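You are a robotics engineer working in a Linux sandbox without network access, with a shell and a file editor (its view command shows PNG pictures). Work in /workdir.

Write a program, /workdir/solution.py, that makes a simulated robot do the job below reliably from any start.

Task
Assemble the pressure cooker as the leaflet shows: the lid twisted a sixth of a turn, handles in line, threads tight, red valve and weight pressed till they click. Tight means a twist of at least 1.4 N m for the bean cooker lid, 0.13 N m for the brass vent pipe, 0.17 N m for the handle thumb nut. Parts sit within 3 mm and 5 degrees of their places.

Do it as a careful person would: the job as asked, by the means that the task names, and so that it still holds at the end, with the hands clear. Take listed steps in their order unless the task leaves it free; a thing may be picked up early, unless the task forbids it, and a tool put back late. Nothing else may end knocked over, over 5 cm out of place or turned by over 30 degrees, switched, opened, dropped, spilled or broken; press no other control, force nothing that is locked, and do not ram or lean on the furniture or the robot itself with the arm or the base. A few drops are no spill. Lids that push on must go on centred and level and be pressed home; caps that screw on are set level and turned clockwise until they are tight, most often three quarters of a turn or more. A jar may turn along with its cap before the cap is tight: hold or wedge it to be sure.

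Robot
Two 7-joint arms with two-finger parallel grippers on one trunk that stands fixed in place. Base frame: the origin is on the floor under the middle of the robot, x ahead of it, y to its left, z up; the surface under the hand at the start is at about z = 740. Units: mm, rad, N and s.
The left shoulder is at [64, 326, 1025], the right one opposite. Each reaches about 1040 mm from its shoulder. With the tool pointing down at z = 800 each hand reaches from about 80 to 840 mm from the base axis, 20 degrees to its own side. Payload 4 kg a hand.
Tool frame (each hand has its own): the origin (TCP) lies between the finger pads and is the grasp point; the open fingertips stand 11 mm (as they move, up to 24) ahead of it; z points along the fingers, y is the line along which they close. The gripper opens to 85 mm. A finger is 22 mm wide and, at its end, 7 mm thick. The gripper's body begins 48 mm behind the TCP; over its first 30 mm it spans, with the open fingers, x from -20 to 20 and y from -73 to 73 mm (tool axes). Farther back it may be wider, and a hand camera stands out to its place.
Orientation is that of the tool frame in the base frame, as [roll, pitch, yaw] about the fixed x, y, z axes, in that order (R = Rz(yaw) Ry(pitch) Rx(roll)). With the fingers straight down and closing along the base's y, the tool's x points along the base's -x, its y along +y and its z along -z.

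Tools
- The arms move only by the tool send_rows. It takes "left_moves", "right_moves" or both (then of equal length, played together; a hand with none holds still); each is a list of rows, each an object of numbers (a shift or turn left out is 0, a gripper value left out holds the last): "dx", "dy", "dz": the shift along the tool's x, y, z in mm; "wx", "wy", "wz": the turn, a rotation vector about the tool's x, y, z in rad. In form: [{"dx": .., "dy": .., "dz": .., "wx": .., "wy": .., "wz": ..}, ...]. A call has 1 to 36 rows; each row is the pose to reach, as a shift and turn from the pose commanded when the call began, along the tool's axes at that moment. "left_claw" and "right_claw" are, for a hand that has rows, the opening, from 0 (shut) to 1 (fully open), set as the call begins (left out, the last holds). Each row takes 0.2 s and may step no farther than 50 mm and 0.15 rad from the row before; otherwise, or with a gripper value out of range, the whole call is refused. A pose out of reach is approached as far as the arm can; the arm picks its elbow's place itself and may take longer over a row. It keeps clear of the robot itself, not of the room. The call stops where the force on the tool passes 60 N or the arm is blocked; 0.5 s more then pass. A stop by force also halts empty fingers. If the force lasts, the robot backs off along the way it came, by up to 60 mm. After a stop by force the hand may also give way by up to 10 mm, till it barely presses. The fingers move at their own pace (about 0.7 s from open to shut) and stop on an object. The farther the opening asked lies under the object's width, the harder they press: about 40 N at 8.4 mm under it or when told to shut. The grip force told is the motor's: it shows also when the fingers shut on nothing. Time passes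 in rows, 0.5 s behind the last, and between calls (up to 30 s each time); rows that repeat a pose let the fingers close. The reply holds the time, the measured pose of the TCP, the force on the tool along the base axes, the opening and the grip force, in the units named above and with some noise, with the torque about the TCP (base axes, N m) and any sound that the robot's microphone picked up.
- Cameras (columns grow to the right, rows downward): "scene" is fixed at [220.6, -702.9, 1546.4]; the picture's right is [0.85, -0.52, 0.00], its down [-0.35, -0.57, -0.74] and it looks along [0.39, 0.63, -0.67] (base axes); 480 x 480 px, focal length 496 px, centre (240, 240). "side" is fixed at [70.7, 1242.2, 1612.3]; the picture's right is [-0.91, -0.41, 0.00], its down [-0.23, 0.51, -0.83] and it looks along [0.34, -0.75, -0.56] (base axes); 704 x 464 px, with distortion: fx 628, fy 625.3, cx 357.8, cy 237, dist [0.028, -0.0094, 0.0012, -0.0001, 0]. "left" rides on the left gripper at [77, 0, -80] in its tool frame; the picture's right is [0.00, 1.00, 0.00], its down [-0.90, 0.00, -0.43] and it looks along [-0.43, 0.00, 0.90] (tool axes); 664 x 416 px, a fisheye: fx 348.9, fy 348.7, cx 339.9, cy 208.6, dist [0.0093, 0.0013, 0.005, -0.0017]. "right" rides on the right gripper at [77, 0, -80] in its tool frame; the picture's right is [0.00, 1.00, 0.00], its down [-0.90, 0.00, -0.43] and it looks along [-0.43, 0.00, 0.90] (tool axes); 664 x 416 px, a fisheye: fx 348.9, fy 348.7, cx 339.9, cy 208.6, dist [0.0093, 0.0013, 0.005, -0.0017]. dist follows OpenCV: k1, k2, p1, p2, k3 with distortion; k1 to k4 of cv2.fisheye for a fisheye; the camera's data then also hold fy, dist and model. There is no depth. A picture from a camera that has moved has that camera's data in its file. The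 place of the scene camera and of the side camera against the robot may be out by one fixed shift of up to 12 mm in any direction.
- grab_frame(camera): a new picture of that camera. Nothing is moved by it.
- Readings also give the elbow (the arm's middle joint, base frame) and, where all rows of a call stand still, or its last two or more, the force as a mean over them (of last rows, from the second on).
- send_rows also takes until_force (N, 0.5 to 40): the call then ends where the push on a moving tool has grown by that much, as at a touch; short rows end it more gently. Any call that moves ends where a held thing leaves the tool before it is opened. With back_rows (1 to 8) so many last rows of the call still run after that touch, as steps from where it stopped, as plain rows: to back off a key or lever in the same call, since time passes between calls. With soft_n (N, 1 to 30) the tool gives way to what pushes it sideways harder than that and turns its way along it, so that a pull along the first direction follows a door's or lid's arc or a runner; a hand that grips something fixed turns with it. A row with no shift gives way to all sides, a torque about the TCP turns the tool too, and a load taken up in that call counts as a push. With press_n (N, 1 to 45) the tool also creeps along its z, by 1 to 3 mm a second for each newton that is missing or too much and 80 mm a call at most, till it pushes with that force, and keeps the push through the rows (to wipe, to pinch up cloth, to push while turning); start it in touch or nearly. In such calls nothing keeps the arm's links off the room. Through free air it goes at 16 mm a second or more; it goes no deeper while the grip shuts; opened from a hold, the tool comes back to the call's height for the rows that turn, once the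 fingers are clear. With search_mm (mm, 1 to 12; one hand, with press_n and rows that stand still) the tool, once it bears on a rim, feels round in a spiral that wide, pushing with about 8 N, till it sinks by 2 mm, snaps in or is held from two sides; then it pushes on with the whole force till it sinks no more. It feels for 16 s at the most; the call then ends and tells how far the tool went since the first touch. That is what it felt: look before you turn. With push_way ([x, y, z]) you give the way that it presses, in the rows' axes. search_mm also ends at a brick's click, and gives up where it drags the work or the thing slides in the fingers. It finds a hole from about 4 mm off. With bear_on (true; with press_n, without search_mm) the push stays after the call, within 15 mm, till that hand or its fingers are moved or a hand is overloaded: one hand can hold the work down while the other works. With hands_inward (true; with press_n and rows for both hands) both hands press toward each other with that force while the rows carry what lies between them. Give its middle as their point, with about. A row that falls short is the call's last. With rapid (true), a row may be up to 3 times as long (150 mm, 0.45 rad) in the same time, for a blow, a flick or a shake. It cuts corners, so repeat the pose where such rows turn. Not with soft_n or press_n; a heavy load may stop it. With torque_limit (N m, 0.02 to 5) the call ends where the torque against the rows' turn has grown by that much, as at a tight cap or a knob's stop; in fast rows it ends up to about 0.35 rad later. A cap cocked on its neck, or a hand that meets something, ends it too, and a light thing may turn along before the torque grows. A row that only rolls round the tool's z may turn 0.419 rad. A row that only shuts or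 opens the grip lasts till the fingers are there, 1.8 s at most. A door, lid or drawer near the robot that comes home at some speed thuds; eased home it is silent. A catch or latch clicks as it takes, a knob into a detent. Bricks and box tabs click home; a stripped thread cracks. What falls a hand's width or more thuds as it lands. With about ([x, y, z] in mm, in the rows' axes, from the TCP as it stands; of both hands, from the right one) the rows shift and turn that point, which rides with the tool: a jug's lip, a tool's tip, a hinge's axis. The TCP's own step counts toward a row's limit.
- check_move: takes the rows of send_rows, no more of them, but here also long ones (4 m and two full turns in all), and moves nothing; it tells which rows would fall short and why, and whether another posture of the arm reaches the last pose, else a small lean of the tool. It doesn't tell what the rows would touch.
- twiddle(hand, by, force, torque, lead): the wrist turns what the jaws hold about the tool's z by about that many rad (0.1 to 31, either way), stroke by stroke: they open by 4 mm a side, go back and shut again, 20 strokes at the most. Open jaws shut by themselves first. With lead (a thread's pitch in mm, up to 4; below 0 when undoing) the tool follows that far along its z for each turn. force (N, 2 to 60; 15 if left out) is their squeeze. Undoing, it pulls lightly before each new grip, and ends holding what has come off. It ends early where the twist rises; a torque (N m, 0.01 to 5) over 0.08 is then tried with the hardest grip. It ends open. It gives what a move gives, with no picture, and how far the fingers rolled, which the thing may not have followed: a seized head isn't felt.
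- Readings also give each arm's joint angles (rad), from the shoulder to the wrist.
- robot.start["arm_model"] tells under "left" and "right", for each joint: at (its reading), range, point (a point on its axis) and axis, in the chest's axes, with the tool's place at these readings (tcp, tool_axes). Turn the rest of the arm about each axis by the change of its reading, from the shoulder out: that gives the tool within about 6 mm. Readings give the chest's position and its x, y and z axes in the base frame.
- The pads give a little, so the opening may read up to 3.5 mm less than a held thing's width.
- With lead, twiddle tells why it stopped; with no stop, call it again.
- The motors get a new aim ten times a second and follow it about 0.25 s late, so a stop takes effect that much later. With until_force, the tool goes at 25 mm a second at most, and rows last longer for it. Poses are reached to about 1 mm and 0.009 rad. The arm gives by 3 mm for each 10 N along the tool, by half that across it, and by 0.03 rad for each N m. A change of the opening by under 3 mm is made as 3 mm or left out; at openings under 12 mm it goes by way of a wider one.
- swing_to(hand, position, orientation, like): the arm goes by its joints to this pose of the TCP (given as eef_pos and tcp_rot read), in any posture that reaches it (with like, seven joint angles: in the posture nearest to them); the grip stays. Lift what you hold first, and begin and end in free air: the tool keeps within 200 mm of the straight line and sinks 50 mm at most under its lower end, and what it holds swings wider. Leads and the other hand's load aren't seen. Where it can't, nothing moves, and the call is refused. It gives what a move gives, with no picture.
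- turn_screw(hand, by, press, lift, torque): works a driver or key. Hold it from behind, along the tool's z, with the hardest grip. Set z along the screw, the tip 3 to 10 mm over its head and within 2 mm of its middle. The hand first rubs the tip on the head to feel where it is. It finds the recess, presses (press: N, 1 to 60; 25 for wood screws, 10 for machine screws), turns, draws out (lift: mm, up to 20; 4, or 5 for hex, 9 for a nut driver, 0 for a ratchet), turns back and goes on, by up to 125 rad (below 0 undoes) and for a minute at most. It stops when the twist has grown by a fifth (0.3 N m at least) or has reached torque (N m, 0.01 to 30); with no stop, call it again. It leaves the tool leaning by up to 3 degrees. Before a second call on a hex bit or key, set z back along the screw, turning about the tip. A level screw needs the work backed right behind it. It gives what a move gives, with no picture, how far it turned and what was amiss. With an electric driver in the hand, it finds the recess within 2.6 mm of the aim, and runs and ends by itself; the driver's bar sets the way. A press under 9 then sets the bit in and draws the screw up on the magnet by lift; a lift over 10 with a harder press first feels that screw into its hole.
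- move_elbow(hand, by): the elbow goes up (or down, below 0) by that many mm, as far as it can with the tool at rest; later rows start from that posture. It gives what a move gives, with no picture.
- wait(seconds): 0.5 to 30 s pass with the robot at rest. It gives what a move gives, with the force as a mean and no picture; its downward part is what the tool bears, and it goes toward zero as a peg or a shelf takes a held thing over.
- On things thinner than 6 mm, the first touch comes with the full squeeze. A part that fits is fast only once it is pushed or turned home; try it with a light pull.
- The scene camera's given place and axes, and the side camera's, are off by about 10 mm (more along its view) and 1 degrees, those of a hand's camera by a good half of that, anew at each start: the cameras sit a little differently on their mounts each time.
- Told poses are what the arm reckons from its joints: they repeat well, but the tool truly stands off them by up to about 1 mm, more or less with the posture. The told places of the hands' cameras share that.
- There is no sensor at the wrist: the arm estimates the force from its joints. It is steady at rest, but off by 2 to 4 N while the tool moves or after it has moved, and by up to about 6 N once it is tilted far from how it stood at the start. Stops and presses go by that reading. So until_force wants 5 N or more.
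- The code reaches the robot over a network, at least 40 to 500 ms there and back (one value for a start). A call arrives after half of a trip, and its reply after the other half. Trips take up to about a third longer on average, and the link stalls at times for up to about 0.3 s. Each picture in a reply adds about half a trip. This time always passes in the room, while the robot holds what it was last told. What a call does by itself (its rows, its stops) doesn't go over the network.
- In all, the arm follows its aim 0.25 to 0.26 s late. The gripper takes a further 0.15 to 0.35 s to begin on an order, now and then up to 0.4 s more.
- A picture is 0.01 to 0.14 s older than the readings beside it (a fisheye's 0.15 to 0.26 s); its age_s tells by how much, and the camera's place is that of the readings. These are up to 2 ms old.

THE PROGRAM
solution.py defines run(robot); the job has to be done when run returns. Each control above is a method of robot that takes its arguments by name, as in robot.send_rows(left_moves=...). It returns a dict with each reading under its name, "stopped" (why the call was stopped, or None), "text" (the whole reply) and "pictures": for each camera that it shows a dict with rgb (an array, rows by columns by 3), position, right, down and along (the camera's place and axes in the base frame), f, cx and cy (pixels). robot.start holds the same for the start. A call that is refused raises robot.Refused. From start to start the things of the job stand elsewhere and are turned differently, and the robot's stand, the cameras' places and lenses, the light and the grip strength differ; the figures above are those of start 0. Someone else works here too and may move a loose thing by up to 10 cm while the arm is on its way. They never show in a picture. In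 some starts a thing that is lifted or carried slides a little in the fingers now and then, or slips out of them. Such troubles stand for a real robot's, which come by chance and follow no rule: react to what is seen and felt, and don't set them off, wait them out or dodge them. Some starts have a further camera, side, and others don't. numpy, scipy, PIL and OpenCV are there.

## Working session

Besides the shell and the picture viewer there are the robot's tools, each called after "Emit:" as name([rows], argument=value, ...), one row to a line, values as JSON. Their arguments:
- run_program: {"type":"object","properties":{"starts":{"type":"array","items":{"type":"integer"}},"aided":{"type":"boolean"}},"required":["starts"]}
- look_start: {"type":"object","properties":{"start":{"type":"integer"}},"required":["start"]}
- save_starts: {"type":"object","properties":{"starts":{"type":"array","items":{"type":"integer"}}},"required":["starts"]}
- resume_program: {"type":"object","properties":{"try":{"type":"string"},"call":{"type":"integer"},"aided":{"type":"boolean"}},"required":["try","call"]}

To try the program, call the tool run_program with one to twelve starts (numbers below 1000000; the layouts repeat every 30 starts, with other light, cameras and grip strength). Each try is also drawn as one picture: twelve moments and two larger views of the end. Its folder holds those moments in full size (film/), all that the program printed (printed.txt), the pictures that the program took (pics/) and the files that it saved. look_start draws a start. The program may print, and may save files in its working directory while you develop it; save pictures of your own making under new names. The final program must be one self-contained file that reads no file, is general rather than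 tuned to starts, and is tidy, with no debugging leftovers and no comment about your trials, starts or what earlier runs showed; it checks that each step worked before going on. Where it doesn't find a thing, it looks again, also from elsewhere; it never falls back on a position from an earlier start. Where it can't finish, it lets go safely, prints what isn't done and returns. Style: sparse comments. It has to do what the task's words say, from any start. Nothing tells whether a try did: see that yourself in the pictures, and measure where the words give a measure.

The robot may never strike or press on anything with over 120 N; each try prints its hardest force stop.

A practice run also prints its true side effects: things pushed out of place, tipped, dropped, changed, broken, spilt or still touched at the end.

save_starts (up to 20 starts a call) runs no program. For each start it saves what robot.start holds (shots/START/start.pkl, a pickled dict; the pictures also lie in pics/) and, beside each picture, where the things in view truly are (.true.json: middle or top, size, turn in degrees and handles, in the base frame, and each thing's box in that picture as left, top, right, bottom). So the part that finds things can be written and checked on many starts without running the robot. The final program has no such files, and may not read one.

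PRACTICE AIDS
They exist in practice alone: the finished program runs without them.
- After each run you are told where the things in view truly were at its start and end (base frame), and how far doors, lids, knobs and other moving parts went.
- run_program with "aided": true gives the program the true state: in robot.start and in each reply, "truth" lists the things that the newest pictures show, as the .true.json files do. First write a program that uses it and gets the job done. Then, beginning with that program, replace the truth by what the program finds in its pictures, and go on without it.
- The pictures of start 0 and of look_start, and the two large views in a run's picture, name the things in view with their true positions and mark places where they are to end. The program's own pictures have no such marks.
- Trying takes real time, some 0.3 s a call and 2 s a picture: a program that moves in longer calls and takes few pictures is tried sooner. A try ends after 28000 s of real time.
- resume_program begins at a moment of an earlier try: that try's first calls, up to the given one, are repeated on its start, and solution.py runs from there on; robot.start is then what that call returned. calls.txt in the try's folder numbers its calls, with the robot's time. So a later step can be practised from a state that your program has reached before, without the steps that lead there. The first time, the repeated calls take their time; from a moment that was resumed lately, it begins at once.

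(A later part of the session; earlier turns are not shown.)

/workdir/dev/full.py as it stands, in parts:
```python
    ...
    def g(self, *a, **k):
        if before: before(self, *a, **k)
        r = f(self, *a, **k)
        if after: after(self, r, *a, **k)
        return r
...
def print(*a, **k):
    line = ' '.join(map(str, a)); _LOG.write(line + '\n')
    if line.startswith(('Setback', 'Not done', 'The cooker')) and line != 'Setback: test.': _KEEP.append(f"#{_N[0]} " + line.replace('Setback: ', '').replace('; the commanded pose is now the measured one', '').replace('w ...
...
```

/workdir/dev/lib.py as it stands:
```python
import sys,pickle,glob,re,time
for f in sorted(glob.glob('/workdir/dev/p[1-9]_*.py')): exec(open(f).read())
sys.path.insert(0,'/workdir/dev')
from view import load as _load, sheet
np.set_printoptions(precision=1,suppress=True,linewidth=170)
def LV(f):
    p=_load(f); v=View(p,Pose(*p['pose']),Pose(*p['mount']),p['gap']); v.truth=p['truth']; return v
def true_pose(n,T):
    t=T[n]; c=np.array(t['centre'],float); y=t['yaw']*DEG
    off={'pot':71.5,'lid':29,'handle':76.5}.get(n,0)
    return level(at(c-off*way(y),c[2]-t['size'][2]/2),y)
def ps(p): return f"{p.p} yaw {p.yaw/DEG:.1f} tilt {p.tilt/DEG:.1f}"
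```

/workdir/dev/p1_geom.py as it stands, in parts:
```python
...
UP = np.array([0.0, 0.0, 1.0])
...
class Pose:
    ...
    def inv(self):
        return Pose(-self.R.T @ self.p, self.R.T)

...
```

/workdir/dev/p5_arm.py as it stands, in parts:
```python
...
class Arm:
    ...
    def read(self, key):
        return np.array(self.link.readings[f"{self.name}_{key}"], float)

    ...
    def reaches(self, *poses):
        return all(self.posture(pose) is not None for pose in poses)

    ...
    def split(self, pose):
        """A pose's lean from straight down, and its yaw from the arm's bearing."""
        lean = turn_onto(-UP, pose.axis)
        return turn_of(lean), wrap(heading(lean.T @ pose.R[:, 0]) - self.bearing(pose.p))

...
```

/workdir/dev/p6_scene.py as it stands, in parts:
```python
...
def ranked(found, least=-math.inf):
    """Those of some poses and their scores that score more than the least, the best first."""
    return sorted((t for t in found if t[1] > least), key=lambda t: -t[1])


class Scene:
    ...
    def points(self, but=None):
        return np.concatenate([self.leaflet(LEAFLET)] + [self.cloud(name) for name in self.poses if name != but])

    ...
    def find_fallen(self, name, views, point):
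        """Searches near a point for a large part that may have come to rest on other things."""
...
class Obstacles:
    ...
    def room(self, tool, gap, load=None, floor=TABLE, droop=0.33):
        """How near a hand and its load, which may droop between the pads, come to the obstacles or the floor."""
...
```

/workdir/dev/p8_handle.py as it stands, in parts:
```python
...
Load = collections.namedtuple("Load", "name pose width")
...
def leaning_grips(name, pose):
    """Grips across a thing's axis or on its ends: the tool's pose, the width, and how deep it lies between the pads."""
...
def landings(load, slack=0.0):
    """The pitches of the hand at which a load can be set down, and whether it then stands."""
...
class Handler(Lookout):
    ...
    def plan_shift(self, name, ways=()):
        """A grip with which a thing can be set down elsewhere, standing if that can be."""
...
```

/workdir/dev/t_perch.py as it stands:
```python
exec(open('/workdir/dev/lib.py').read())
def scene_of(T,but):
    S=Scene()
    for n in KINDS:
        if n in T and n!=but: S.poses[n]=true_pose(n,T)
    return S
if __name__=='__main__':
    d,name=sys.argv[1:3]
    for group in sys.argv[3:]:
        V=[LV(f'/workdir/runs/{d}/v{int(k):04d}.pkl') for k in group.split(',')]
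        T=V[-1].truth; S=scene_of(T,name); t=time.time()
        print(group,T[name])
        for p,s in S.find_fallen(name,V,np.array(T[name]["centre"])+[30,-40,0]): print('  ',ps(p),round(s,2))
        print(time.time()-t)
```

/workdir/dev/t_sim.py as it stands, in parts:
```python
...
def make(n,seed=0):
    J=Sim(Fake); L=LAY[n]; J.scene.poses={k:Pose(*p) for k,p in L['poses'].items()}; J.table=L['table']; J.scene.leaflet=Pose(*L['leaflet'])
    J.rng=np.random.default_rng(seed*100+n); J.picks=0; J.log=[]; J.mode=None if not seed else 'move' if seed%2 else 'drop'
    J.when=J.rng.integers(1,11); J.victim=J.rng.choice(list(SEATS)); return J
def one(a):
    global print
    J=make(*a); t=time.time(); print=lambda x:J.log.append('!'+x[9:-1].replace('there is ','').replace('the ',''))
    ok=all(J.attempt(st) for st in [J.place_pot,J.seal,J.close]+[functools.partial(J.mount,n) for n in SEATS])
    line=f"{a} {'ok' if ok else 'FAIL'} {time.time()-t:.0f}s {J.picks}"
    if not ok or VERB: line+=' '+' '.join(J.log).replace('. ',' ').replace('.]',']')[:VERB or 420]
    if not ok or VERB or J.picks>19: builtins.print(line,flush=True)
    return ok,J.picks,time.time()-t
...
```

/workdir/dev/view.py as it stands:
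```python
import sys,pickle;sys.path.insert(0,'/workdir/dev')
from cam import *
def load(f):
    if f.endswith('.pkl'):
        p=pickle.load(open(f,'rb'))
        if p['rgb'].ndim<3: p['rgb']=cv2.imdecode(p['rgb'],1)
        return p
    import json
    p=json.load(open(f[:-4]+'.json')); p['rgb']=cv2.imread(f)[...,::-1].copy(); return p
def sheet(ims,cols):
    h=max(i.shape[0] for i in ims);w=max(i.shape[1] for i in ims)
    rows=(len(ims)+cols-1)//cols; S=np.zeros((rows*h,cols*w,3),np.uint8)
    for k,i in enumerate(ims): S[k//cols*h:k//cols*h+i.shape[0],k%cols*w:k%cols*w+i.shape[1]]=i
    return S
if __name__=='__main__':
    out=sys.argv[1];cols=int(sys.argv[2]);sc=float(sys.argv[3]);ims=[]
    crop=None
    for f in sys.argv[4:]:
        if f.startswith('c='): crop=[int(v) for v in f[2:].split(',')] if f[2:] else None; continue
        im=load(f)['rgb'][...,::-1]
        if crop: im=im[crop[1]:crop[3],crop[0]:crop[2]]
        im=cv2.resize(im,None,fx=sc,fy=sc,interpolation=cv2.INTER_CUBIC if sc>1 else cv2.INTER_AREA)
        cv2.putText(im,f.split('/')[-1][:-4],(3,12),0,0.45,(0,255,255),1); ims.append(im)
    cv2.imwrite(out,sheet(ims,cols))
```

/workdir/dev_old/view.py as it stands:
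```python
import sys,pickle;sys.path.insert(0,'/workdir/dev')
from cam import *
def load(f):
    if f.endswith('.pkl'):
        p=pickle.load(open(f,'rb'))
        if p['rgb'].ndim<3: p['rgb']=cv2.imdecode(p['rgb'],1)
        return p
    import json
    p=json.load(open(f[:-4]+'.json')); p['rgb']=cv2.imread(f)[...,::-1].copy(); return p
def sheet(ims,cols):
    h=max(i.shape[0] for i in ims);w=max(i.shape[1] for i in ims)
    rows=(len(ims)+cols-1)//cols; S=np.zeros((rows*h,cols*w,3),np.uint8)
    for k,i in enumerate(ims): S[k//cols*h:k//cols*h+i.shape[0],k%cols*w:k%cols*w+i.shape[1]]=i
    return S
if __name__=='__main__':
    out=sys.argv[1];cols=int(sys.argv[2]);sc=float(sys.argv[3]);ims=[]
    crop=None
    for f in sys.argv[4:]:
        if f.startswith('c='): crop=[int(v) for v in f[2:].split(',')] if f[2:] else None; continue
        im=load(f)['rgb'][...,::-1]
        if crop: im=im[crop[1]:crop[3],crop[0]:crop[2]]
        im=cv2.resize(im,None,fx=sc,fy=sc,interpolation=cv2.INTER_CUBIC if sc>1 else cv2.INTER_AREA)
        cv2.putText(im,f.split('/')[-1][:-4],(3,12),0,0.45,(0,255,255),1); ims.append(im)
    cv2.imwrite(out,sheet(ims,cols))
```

Emit:
run_program(starts=[146,147,148,149,134,140], aided=true)

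```text
start 146: the program ran to its end; ended at 549 s after 254 calls; force stops 0; side effects: none; picture: runs/052_start146/film.png
truly, at the start (base frame, mm): bean cooker pot middle [612.0, -44.0, 801.0], turned -90.0 degrees; cooker sealing ring middle [633.0, -357.0, 745.0], turned -99.0 degrees; cooker lid handle middle [439.0, 172.0, 749.0], turned -102.0 degrees; valve washer middle [449.0, -219.0, 759.0], turned -89.0 degrees; bean cooker lid middle [660.0, 352.0, 773.0], turned 169.0 degrees; handle thumb nut middle [430.0, -33.0, 746.0], turned 156.0 degrees; red safety valve middle [689.0, -357.0, 750.0], turned -153.0 degrees; brass vent pipe middle [612.0, -273.0, 759.0], turned 102.0 degrees; valve weight middle [561.0, -414.0, 766.0], turned -122.0 degrees; valve board middle [450.0, -274.0, 753.0], turned -89.0 degrees
truly, at the end (base frame, mm): bean cooker pot middle [592.0, -3.0, 801.0], turned -76.0 degrees; cooker sealing ring middle [593.0, 2.0, 865.0], turned -53.0 degrees; cooker lid handle middle [439.0, 172.0, 749.0], turned -102.0 degrees; valve washer middle [449.0, -219.0, 759.0], turned -89.0 degrees; bean cooker lid middle [660.0, 352.0, 773.0], turned 169.0 degrees; handle thumb nut middle [430.0, -33.0, 746.0], turned 156.0 degrees; red safety valve middle [689.0, -357.0, 750.0], turned -153.0 degrees; brass vent pipe middle [444.0, -649.0, 749.0], turned -150.0 degrees; valve weight middle [525.0, -525.0, 756.0], turned -146.0 degrees; valve board middle [450.0, -274.0, 753.0], turned -89.0 degrees
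#141 TEST drop ring [ 24. -62.  77.] -> [ 18. -64. 126.] tilt 11
#162 no grip on the ring was found.
#177 no grip on the ring was found.
#191 no grip on the ring was found.
#205 no grip on the ring was found.
#219 no grip on the ring was found.
#233 no grip on the ring was found.
#247 no grip on the ring was found.
#254 Not done: the ring, the lid, the handle, the nut, the valve, the washer, the pipe, the weight, taking the hand
cpu 58 lid 302/-116/-115 han 196/-36 nut 435/-53 val 695/-32 was 614/-24 pip 1025/-53 wei 887/-58

start 147: the program ran to its end; ended at 718 s after 323 calls; force stops 0; side effects: none; picture: runs/052_start147/film.png
truly, at the start (base frame, mm): bean cooker pot middle [672.0, -84.0, 801.0], turned -86.0 degrees; cooker sealing ring middle [720.0, -430.0, 745.0], turned -79.0 degrees; cooker lid handle middle [508.0, 58.0, 749.0], turned -94.0 degrees; valve washer middle [491.0, -229.0, 759.0], turned -89.0 degrees; bean cooker lid middle [662.0, 293.0, 773.0], turned -180.0 degrees; handle thumb nut middle [528.0, -477.0, 746.0], turned -131.0 degrees; red safety valve middle [448.0, -8.0, 750.0], turned 76.0 degrees; brass vent pipe middle [706.0, -410.0, 749.0], turned -25.0 degrees; valve weight middle [766.0, -463.0, 756.0], turned 16.0 degrees; valve board middle [492.0, -284.0, 753.0], turned -89.0 degrees
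truly, at the end (base frame, mm): bean cooker pot middle [596.0, -42.0, 801.0], turned -84.0 degrees; cooker sealing ring middle [517.0, -52.0, 828.0], turned -30.0 degrees; cooker lid handle middle [555.0, 405.0, 749.0], turned 30.0 degrees; valve washer middle [491.0, -229.0, 759.0], turned -89.0 degrees; bean cooker lid middle [662.0, 293.0, 773.0], turned -180.0 degrees; handle thumb nut middle [528.0, -477.0, 746.0], turned -131.0 degrees; red safety valve middle [479.0, 195.0, 750.0], turned 100.0 degrees; brass vent pipe middle [706.0, -410.0, 749.0], turned -25.0 degrees; valve weight middle [766.0, -463.0, 756.0], turned 16.0 degrees; valve board middle [492.0, -284.0, 753.0], turned -89.0 degrees
#162 TEST drop ring [ -38. -111.   68.] -> [-72. -81.  88.] tilt 61
#232 no grip on the ring was found.
#246 no grip on the ring was found.
#260 no grip on the ring was found.
#274 no grip on the ring was found.
#288 no grip on the ring was found.
#302 no grip on the ring was found.
#316 no grip on the ring was found.
#323 Not done: the ring, the lid, the handle, the nut, the valve, the washer, the pipe, the weight, taking the hand
cpu 64 lid 283/-116/-96 han 147/-36 nut 775/-53 val 284/-32 was 559/-24 pip 703/-53 wei 760/-58

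start 148: the program ran to its end; ended at 704 s after 336 calls; force stops 0; side effects: none; picture: runs/052_start148/film.png
truly, at the start (base frame, mm): bean cooker pot middle [641.0, 3.0, 801.0], turned -89.0 degrees; cooker sealing ring middle [662.0, -308.0, 745.0], turned -89.0 degrees; cooker lid handle middle [443.0, 227.0, 749.0], turned -62.0 degrees; valve washer middle [465.0, -145.0, 759.0], turned -90.0 degrees; bean cooker lid middle [634.0, 402.0, 773.0], turned 96.0 degrees; handle thumb nut middle [553.0, -381.0, 746.0], turned -29.0 degrees; red safety valve middle [410.0, -191.0, 750.0], turned 163.0 degrees; brass vent pipe middle [736.0, -304.0, 749.0], turned -54.0 degrees; valve weight middle [606.0, -263.0, 756.0], turned -5.0 degrees; valve board middle [465.0, -200.0, 753.0], turned -90.0 degrees
truly, at the end (base frame, mm): bean cooker pot middle [566.0, -9.0, 801.0], turned -88.0 degrees; cooker sealing ring middle [586.0, 144.0, 830.0], turned -29.0 degrees; cooker lid handle middle [443.0, 227.0, 749.0], turned -62.0 degrees; valve washer middle [465.0, -145.0, 759.0], turned -90.0 degrees; bean cooker lid middle [634.0, 402.0, 773.0], turned 96.0 degrees; handle thumb nut middle [553.0, -381.0, 746.0], turned -29.0 degrees; red safety valve middle [410.0, -191.0, 750.0], turned 163.0 degrees; brass vent pipe middle [681.0, -302.0, 749.0], turned -57.0 degrees; valve weight middle [606.0, -264.0, 756.0], turned -5.0 degrees; valve board middle [465.0, -200.0, 753.0], turned -90.0 degrees
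#119 TEST drop ring [ 40. 108.  90.] -> [22. 82. 90.] tilt 63
#189 no grip on the ring was found.
#203 no grip on the ring was found.
#217 no grip on the ring was found.
#287 no grip on the ring was found.
#301 no grip on the ring was found.
#315 no grip on the ring was found.
#329 no grip on the ring was found.
#336 Not done: the ring, the lid, the handle, the nut, the valve, the washer, the pipe, the weight, taking the hand
cpu 60 lid 319/-116/-176 han 270/-36 nut 832/-53 val 560/-32 was 546/-24 pip 677/-53 wei 638/-58

start 149: the program ran to its end; ended at 835 s after 428 calls; force stops 0; side effects: none; picture: runs/052_start149/film.png
truly, at the start (base frame, mm): bean cooker pot middle [613.0, -24.0, 801.0], turned -88.0 degrees; cooker sealing ring middle [741.0, -351.0, 745.0], turned -84.0 degrees; cooker lid handle middle [443.0, 142.0, 749.0], turned 93.0 degrees; valve washer middle [465.0, -195.0, 759.0], turned -90.0 degrees; bean cooker lid middle [629.0, 320.0, 773.0], turned 179.0 degrees; handle thumb nut middle [605.0, -304.0, 746.0], turned -86.0 degrees; red safety valve middle [677.0, -470.0, 750.0], turned -135.0 degrees; brass vent pipe middle [400.0, -238.0, 749.0], turned -25.0 degrees; valve weight middle [528.0, -243.0, 756.0], turned -140.0 degrees; valve board middle [465.0, -250.0, 753.0], turned -90.0 degrees
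truly, at the end (base frame, mm): bean cooker pot middle [539.0, 17.0, 801.0], turned -86.0 degrees; cooker sealing ring middle [558.0, 191.0, 831.0], turned -27.0 degrees; cooker lid handle middle [541.0, 435.0, 749.0], turned -150.0 degrees; valve washer middle [465.0, -195.0, 759.0], turned -90.0 degrees; bean cooker lid middle [629.0, 320.0, 773.0], turned 179.0 degrees; handle thumb nut middle [605.0, -304.0, 746.0], turned -86.0 degrees; red safety valve middle [677.0, -470.0, 750.0], turned -135.0 degrees; brass vent pipe middle [400.0, -238.0, 749.0], turned -25.0 degrees; valve weight middle [528.0, -243.0, 756.0], turned -140.0 degrees; valve board middle [465.0, -250.0, 753.0], turned -90.0 degrees
#133 TEST drop ring [ 7.  6. 67.] -> [  3.   6. 126.] tilt 3
#170 TEST drop ring [ 28. 102.  54.] -> [ 24. 103.  92.] tilt 47
#325 the ring was not found.
#364 no grip on the ring was found.
#379 no grip on the ring was found.
#393 no grip on the ring was found.
#407 no grip on the ring was found.
#421 no grip on the ring was found.
#428 Not done: the ring, the lid, the handle, the nut, the valve, the washer, the pipe, the weight, taking the hand
cpu 82 lid 262/-116/-95 han 154/-36 nut 625/-53 val 789/-32 was 550/-24 pip 614/-53 wei 577/-58

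start 134: the program ran to its end; ended at 875 s after 369 calls; force stops 0; side effects: none; picture: runs/052_start134/film.png
truly, at the start (base frame, mm): bean cooker pot middle [721.0, 109.0, 801.0], turned -83.0 degrees; cooker sealing ring middle [812.0, -334.0, 745.0], turned -70.0 degrees; cooker lid handle middle [535.0, 220.0, 749.0], turned -99.0 degrees; valve washer middle [550.0, -84.0, 759.0], turned -90.0 degrees; bean cooker lid middle [758.0, 506.0, 773.0], turned -178.0 degrees; handle thumb nut middle [516.0, -20.0, 756.0], turned -65.0 degrees; red safety valve middle [634.0, -149.0, 750.0], turned -122.0 degrees; brass vent pipe middle [511.0, 59.0, 749.0], turned -10.0 degrees; valve weight middle [567.0, -249.0, 766.0], turned -59.0 degrees; valve board middle [550.0, -139.0, 753.0], turned -90.0 degrees
truly, at the end (base frame, mm): bean cooker pot middle [607.0, 37.0, 801.0], turned -113.0 degrees; cooker sealing ring middle [635.0, 104.0, 865.0], turned -17.0 degrees; cooker lid handle middle [535.0, 220.0, 749.0], turned -99.0 degrees; valve washer middle [630.0, 376.0, 741.0], turned -64.0 degrees; bean cooker lid middle [758.0, 506.0, 773.0], turned -178.0 degrees; handle thumb nut middle [556.0, -375.0, 746.0], turned -97.0 degrees; red safety valve middle [634.0, -149.0, 750.0], turned -122.0 degrees; brass vent pipe middle [537.0, 458.0, 749.0], turned 120.0 degrees; valve weight middle [567.0, -248.0, 766.0], turned -59.0 degrees
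#191 TEST drop ring [-9. -0. 89.] -> [-16.  -3. 128.] tilt 5
#217 the jaws missed the ring.
#253 TEST drop ring [ 11. -24.  91.] -> [ -1. -27. 128.] tilt 0
#305 the ring does not lie on the ledge.
#320 no grip on the ring was found.
#334 the ring does not lie on the ledge.
#348 no grip on the ring was found.
#362 no grip on the ring was found.
#369 Not done: the ring, the lid, the handle, the nut, the valve, the washer, the pipe, the weight, taking the hand
cpu 89 lid 432/-116/-65 han 266/-36 nut 893/-53 val 690/-32 was 204/-42 pip 255/-53 wei 786/-48

start 140: the program ran to its end; ended at 1031 s after 418 calls; force stops 0; side effects: none; picture: runs/052_start140/film.png
truly, at the start (base frame, mm): bean cooker pot middle [652.0, -18.0, 801.0], turned -89.0 degrees; cooker sealing ring middle [654.0, -430.0, 745.0], turned -95.0 degrees; cooker lid handle middle [472.0, 19.0, 749.0], turned -74.0 degrees; valve washer middle [453.0, -290.0, 759.0], turned -95.0 degrees; bean cooker lid middle [658.0, 378.0, 773.0], turned 58.0 degrees; handle thumb nut middle [712.0, -355.0, 756.0], turned 32.0 degrees; red safety valve middle [444.0, -122.0, 750.0], turned 83.0 degrees; brass vent pipe middle [450.0, -413.0, 759.0], turned -87.0 degrees; valve weight middle [540.0, -372.0, 756.0], turned -82.0 degrees; valve board middle [448.0, -345.0, 753.0], turned -95.0 degrees
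truly, at the end (base frame, mm): bean cooker pot middle [588.0, -42.0, 801.0], turned -88.0 degrees; cooker sealing ring middle [662.0, 73.0, 829.0], turned -50.0 degrees; cooker lid handle middle [495.0, 195.0, 749.0], turned 0.0 degrees; valve washer middle [453.0, -290.0, 759.0], turned -95.0 degrees; bean cooker lid middle [658.0, 378.0, 773.0], turned 58.0 degrees; handle thumb nut middle [511.0, -571.0, 746.0], turned 42.0 degrees; red safety valve middle [444.0, -122.0, 750.0], turned 83.0 degrees; brass vent pipe middle [450.0, -413.0, 759.0], turned -87.0 degrees; valve weight middle [540.0, -372.0, 756.0], turned -82.0 degrees; valve board middle [448.0, -345.0, 753.0], turned -95.0 degrees
#154 TEST drop ring [ 4. -5. 85.] -> [  0. -10. 128.] tilt 3
#216 TEST drop ring [88. 55. 87.] -> [76. 44. 90.] tilt 63
#341 no grip on the ring was found.
#355 no grip on the ring was found.
#369 no grip on the ring was found.
#383 no grip on the ring was found.
#397 no grip on the ring was found.
#411 no grip on the ring was found.
#418 Not done: the ring, the lid, the handle, the nut, the valve, the washer, the pipe, the weight, taking the hand
cpu 82 lid 329/-116/146 han 345/-36 nut 1003/-53 val 461/-32 was 671/-24 pip 790/-43 wei 733/-58
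```

```bash
cd /workdir; for s in 146 147 148 149 134 140; do echo "--- $s"; W=210 dev/L 052 $s | sed -n '/TEST drop/,$p' | grep -v "^== \(recover\|seal\|place_pot\)\|plan_pot" | head -${N:-13}; done
```

```text
--- 146
Setback: TEST drop ring [ 24. -62.  77.] -> [ 18. -64. 126.] tilt 11
Setback: test.
   examine ring: NONE leads ['[592.7   3.2 860.8] yaw 1.5 tilt 10.6', '[592.7   3.2 860.8] yaw -0.1 tilt 10.6', '[592.1   3.3 864.1] yaw -0.0 tilt 0.0', '[572.3  61.1 857.4] yaw -0.0 tilt 1.9'] guess [597.5   4
   examine ring: [592.9   3.3 861. ] yaw 1.4 tilt 10.6 err [-0.1  1.3  1. ] 54.4 [#162 t358.0]
Setback: no grip on the ring was found.
   examine ring: [592.8   3.3 860.8] yaw 1.4 tilt 10.6 err [-0.2  1.3  0.8] 54.4 [#177 t389.7]
Setback: no grip on the ring was found.
   examine ring: [592.9   3.2 861. ] yaw 1.4 tilt 10.6 err [-0.1  1.2  1. ] 54.4 [#191 t418.9]
Setback: no grip on the ring was found.
   examine ring: [592.8   3.1 860.8] yaw 1.4 tilt 10.6 err [-0.2  1.1  0.8] 54.4 [#205 t448.2]
Setback: no grip on the ring was found.
   examine ring: [592.7   3.1 860.9] yaw 1.5 tilt 10.6 err [-0.3  1.1  0.9] 54.5 [#219 t477.6]
Setback: no grip on the ring was found.
--- 147
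Setback: TEST drop ring [ -38. -111.   68.] -> [-72. -81.  88.] tilt 61
Setback: test.
   examine ring: NONE leads ['[522.7 -44.8 826.4] yaw -17.4 tilt 58.9', '[589.4  30.1 849.6] yaw 0.0 tilt 1.6', '[527.5 -40.7 834.1] yaw -19.2 tilt 62.0'] guess [552.  -81.7 865.6] yaw 50.6 tilt 0.0 true c[517.
   examine ring: NONE leads ['[523.4 -46.8 826.8] yaw -17.3 tilt 58.5'] guess [522.7 -44.8 826.4] yaw -17.4 tilt 58.9 true c[517.0, -52.0, 828.0] s[196.0, 196.0, 10.0] yaw -30.0 [#182 t424.8]
   examine ring: NONE leads ['[523.5 -46.7 827.2] yaw -17.4 tilt 58.7', '[590.2  28.3 856.1] yaw -0.0 tilt 2.3'] guess [523.4 -46.8 826.8] yaw -17.3 tilt 58.5 true c[517.0, -52.0, 828.0] s[196.0, 196.0, 10.0] y
   examine ring: NONE leads ['[591.7  33.2 854.8] yaw -0.0 tilt 0.0', '[588.7  27.6 856.6] yaw -0.1 tilt 5.0'] guess [590.2  28.3 856.1] yaw -0.0 tilt 2.3 true c[517.0, -52.0, 828.0] s[196.0, 196.0, 10.0] yaw -
   examine ring: NONE leads ['[588.   28.7 851.1] yaw 0.0 tilt 0.0', '[587.9  29.1 857.2] yaw 0.1 tilt 7.0'] guess [591.7  33.2 854.8] yaw -0.0 tilt 0.0 true c[517.0, -52.0, 828.0] s[196.0, 196.0, 10.0] yaw -30
   examine ring: NONE leads ['[591.3  31.1 852.2] yaw 0.0 tilt 0.0', '[589.1  27.5 854.8] yaw -0.0 tilt 3.6'] guess [588.7  27.6 856.6] yaw -0.1 tilt 5.0 true c[517.0, -52.0, 828.0] s[196.0, 196.0, 10.0] yaw -3
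== sweep  [#206 t475.2]
   examine ring: [520.7 -49.  827.5] yaw -20.6 tilt 61.4 err [3.7 3.  4.5] 9.4 [#232 t529.9]
Setback: no grip on the ring was found.
   examine ring: [520.4 -48.8 827.6] yaw -20.6 tilt 61.4 err [3.4 3.2 4.6] 9.4 [#246 t559.2]
Setback: no grip on the ring was found.
--- 148
Setback: TEST drop ring [ 40. 108.  90.] -> [22. 82. 90.] tilt 63
Setback: test.
   examine ring: NONE leads ['[584.5 138.1 827. ] yaw -9.4 tilt 60.0', '[569.1  65.5 858.6] yaw 0.0 tilt 3.8', '[564.   69.6 863.2] yaw -0.0 tilt 0.0'] guess [603.1 171.1 863.2] yaw 47.0 tilt 0.0 true c[586.0, 
   examine ring: NONE leads ['[585.1 136.8 825.6] yaw -7.7 tilt 60.3', '[562.7  66.6 855.7] yaw -0.0 tilt 2.9'] guess [584.5 138.1 827. ] yaw -9.4 tilt 60.0 true c[586.0, 144.0, 830.0] s[196.0, 196.0, 10.0] yaw
   examine ring: NONE leads ['[585.  134.1 823.9] yaw -5.5 tilt 61.0', '[544.6  33.1 821.1] yaw -0.0 tilt 0.0'] guess [585.1 136.8 825.6] yaw -7.7 tilt 60.3 true c[586.0, 144.0, 830.0] s[196.0, 196.0, 10.0] yaw
   examine ring: NONE leads ['[557.4  72.2 820.1] yaw 0.0 tilt 0.0', '[564.4  63.6 852. ] yaw -0.0 tilt 4.0'] guess [544.6  33.1 821.1] yaw -0.0 tilt 0.0 true c[586.0, 144.0, 830.0] s[196.0, 196.0, 10.0] yaw -2
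   examine ring: NONE leads ['[582.9 132.3 823.8] yaw -9.3 tilt 63.8', '[562.5  65.2 860.1] yaw -0.0 tilt 2.9', '[533.4  54.9 820.4] yaw 0.0 tilt 0.0'] guess [557.4  72.2 820.1] yaw 0.0 tilt 0.0 true c[586.0, 1
   examine ring: NONE leads ['[562.8  64.  848.5] yaw -0.1 tilt 1.8', '[581.  137.4 822.6] yaw -9.7 tilt 60.4'] guess [562.5  65.2 860.1] yaw -0.0 tilt 2.9 true c[586.0, 144.0, 830.0] s[196.0, 196.0, 10.0] yaw 
== sweep  [#163 t352.9]
   examine ring: [582.7 132.2 823.7] yaw -9.3 tilt 63.5 err [ -3.3 -11.8  -1.3] 19.7 [#189 t408.3]
Setback: no grip on the ring was found.
   examine ring: [582.7 132.2 823.8] yaw -9.2 tilt 63.6 err [ -3.3 -11.8  -1.2] 19.8 [#203 t436.3]
Setback: no grip on the ring was found.
--- 149
Setback: TEST drop ring [ 7.  6. 67.] -> [  3.   6. 126.] tilt 3
Setback: test.
   examine ring: [536.6  94.2 863.1] yaw 48.9 tilt 0.0 err [0.6 0.2 2.1] 82.9 [#148 t314.6]
   grip ring left [443.8  87.9 890.1] yaw -86.1 tilt 180.0 w10 o26 final True gap 9.4 held [  0.2 -93.   27.1] yaw -134.9 tilt 179.6 [#155 t329.2]
   examine pot: [533.5  88.1 740.2] yaw -86.4 tilt 0.0 err [ 0.5 -0.3  0.7] -0.4 [#162 t342.0]
Setback: TEST drop ring [ 28. 102.  54.] -> [ 24. 103.  92.] tilt 47
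Setback: test.
   examine ring: NONE leads ['[556.1 184.9 827.4] yaw -2.7 tilt 44.6', '[532.7  91.8 856.7] yaw -0.1 tilt 3.4', '[538.   91.7 864. ] yaw 0.0 tilt 0.0'] guess [561.8 189.9 863.2] yaw 48.6 tilt 0.0 true c[558.0, 
   examine ring: NONE leads ['[503.6  65.8 824.9] yaw 0.0 tilt 0.0', '[555.8 184.5 826.1] yaw -4.8 tilt 44.3'] guess [556.1 184.9 827.4] yaw -2.7 tilt 44.6 true c[558.0, 191.0, 831.0] s[196.0, 196.0, 10.0] yaw 
   examine ring: NONE leads [] guess [503.6  65.8 824.9] yaw 0.0 tilt 0.0 true c[558.0, 191.0, 831.0] s[196.0, 196.0, 10.0] yaw -27.0 [#196 t405.0]
   examine ring: NONE leads ['[556.7 183.8 825.5] yaw -4.1 tilt 44.3', '[537.6  91.8 862.2] yaw -0.0 tilt 0.8', '[516.3  71.9 823.7] yaw -0.0 tilt 0.0'] guess [555.8 184.5 826.1] yaw -4.8 tilt 44.3 true c[558.0
   examine ring: NONE leads ['[555.2 180.6 822.2] yaw -5.9 tilt 53.5', '[532.3  88.9 851.9] yaw -0.1 tilt 5.8', '[531.3  87.3 861.6] yaw -0.0 tilt 0.0'] guess [537.6  91.8 862.2] yaw -0.0 tilt 0.8 true c[558.0,
   examine ring: NONE leads ['[532.9  88.6 848.3] yaw 0.0 tilt 0.0', '[550.2 185.1 816.4] yaw -4.9 tilt 53.9'] guess [532.3  88.9 851.9] yaw -0.1 tilt 5.8 true c[558.0, 191.0, 831.0] s[196.0, 196.0, 10.0] yaw -
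--- 134
Setback: TEST drop ring [-9. -0. 89.] -> [-16.  -3. 128.] tilt 5
Setback: test.
   examine ring: NONE leads ['[615.8  99.1 864.4] yaw 0.0 tilt 0.0', '[611.3  98.6 857.9] yaw -0.7 tilt 17.6', '[630.8 104.1 857.3] yaw -0.1 tilt 5.2', '[610.8  97.8 858.5] yaw -0.8 tilt 14.8', '[630.3 102.4 86
   examine ring: [614.1  98.5 862.5] yaw -0.0 tilt 0.0 err [-3.9 -1.5  0.5] 31.0 [#211 t522.9]
Setback: the jaws missed the ring.
   examine ring: [614.   98.5 862.4] yaw 0.0 tilt 0.0 err [-4.  -1.5  0.4] 31.0 [#231 t567.0]
   grip ring left [521.   98.5 889.3] yaw -90.0 tilt 180.0 w10 o26 final True gap 10.8 held [ -0.5 -93.   26.6] yaw -90.4 tilt 179.9 [#238 t584.1]
   examine pot: [633.3 103.  739.4] yaw -113.0 tilt 0.0 err [-0.7  0.2 -0.1] 0.0 [#245 t598.4]
Setback: TEST drop ring [ 11. -24.  91.] -> [ -1. -27. 128.] tilt 0
Setback: test.
   examine ring: NONE leads ['[633.1  75.9 863. ] yaw -0.0 tilt 0.0', '[634.2  87.7 859.8] yaw 0.4 tilt 6.5', '[627.4  84.9 859.9] yaw -1.0 tilt 11.2'] guess [644.3  78.9 862.4] yaw 6.9 tilt 0.0 true c[634.0, 7
   examine ring: [633.2  76.1 862.9] yaw -0.0 tilt 0.0 err [-0.8  0.1 -0.1] 26.0 [#273 t659.2]
   grip ring left [586.7 156.7 889.9] yaw 30.0 tilt 180.0 w10 o26 final True gap 10.1 held [-0.4 93.  27.2] yaw 30.0 tilt 179.9 [#280 t675.0]
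--- 140
Setback: TEST drop ring [ 4. -5. 85.] -> [  0. -10. 128.] tilt 3
Setback: test.
   examine ring: [585.9  17.  862. ] yaw 47.1 tilt 0.0 err [-0.1 -2.   0. ] 96.1 [#168 t435.6]
   examine ring: [584.8  18.1 862.9] yaw 47.1 tilt 0.0 err [-1.2 -0.9  0.9] 96.1 [#177 t460.6]
   examine ring: [585.9  17.  862.2] yaw 47.1 tilt 0.0 err [-0.1 -2.   0.2] 96.1 [#186 t485.0]
   examine ring: [584.9  17.8 862.2] yaw 47.1 tilt 0.0 err [-1.1 -1.2  0.2] 96.1 [#195 t509.1]
   grip ring right [521.5 -50.3 889.1] yaw -42.9 tilt 180.0 w10 o26 final True gap 9.2 held [ -0.5 -93.   26.7] yaw -90.1 tilt 179.9 [#201 t522.8]
   examine pot: [584.5  29.1 739.4] yaw -88.1 tilt 0.0 err [-1.  -0.3 -0.1] -0.1 [#208 t538.1]
Setback: TEST drop ring [88. 55. 87.] -> [76. 44. 90.] tilt 63
Setback: test.
   examine ring: NONE leads ['[591.1  29.9 861.3] yaw -0.0 tilt 0.0', '[589.4  26.9 854.6] yaw -0.1 tilt 4.2'] guess [672.9  84.5 862.4] yaw 61.8 tilt 0.0 true c[662.0, 73.0, 829.0] s[196.0, 196.0, 10.0] yaw -5
   examine ring: NONE leads ['[584.2  28.9 849.1] yaw 0.0 tilt 0.5', '[585.   31.  862.1] yaw 0.0 tilt 0.0'] guess [591.1  29.9 861.3] yaw -0.0 tilt 0.0 true c[662.0, 73.0, 829.0] s[196.0, 196.0, 10.0] yaw -50.
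   examine ring: NONE leads ['[585.4  29.9 848.7] yaw 0.0 tilt 0.0', '[586.1  30.7 860.2] yaw 0.3 tilt 3.8', '[599.1  20.4 855.7] yaw 0.7 tilt 13.2'] guess [584.2  28.9 849.1] yaw 0.0 tilt 0.5 true c[662.0, 73.
```

```bash
cd /workdir; f() { ls runs/052_start$1/v*.pkl | tail -$2 | head -1; }; python3 dev/view.py /tmp/a.png 3 0.75 $(f 146 2) $(f 147 2) $(f 148 2) $(f 149 2) $(f 134 2) $(f 140 2) $(f 146 1) $(f 147 1) $(f 148 1)
```

```text
(no output)
```

View /tmp/a.png

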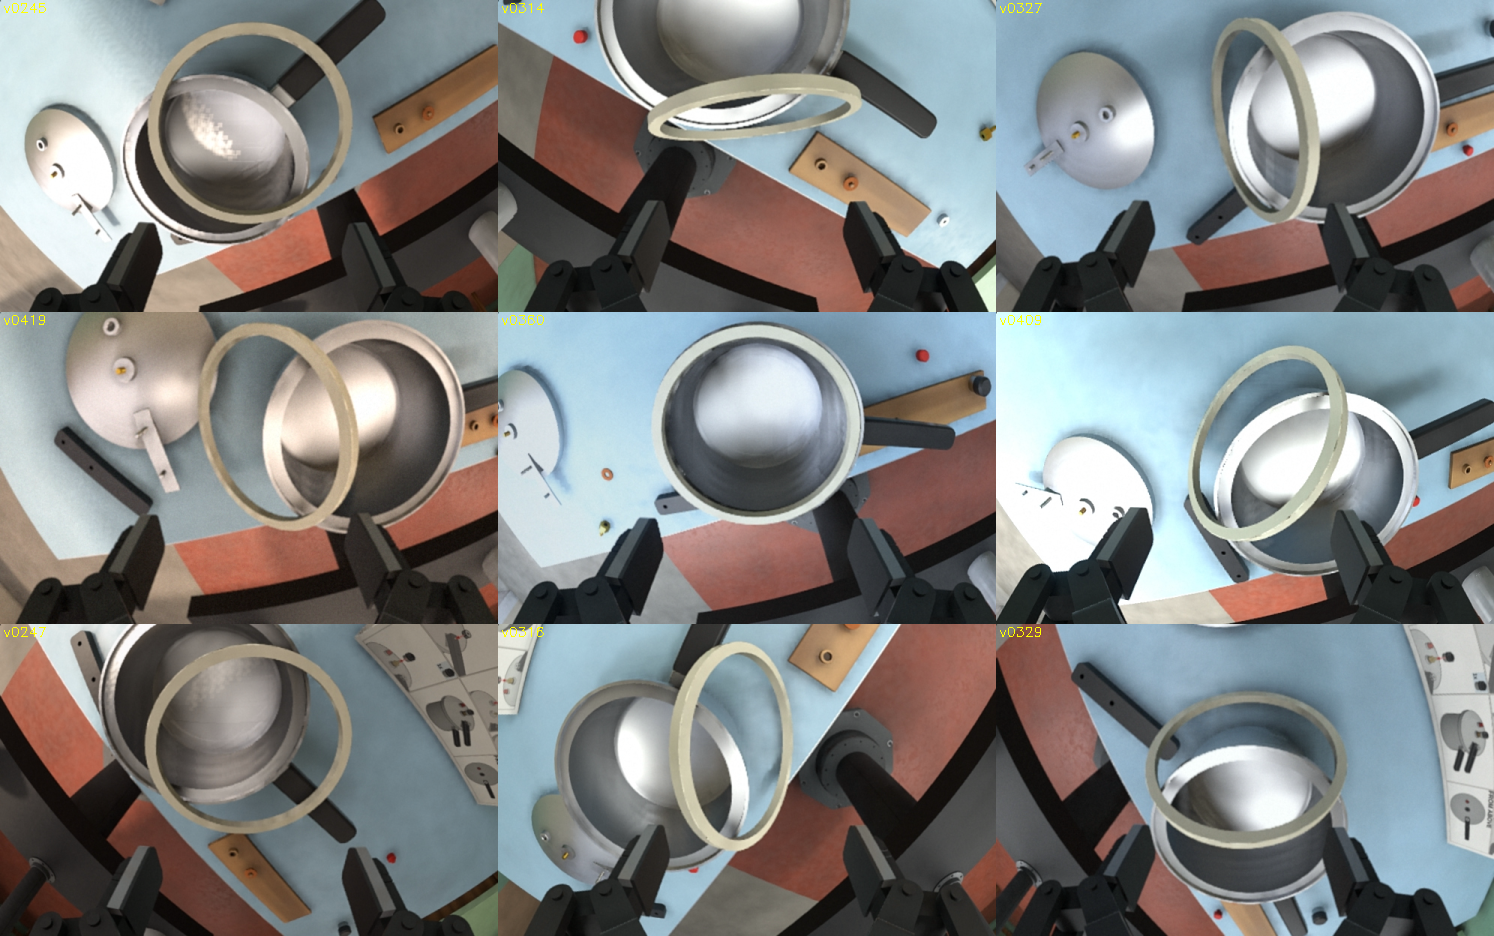

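```bash
cd /workdir; cat > dev/t_x.py <<'E'
exec(open('/workdir/dev/t_sim.py').read().split("def one(")[0])
exec(open('/workdir/dev/t_perch.py').read().split("if __name__")[0].split('\n',1)[1])
V=[LV(f) for f in sorted(glob.glob('/workdir/runs/052_start146/v*.pkl'))[-3:]]; T=V[-1].truth
J=make(26); J.scene=scene_of(T,'ring'); p,s=ranked(J.scene.find_fallen('ring',V,np.array(T['ring']['centre'])))[0]; print(ps(p),s)
J.scene.poses['ring']=p
G=list(leaning_grips('ring',p)); print(len(G))
print(sum(bool(list(landings(Load('ring',g.inv@p,w)))) for g,w,d in G))
O=Obstacles(J.scene.points('ring'))
G=[(g,w,d) for g,w,d in G if list(landings(Load('ring',g.inv@p,w)))]
print([sum(a.reaches(g,g+UP*25) for g,w,d in G) for a in J.arms], sum(O.room(g,26,floor=0)>1.2 for g,w,d in G))
print(J.plan_shift('ring'))
E
export OMP_NUM_THREADS=1; python3 dev/t_x.py
```

```text
[592.7   3.3 860.9] yaw 0.5 tilt 10.6 0.5996708679267259
13332
0
[0, 0] 0
None
```

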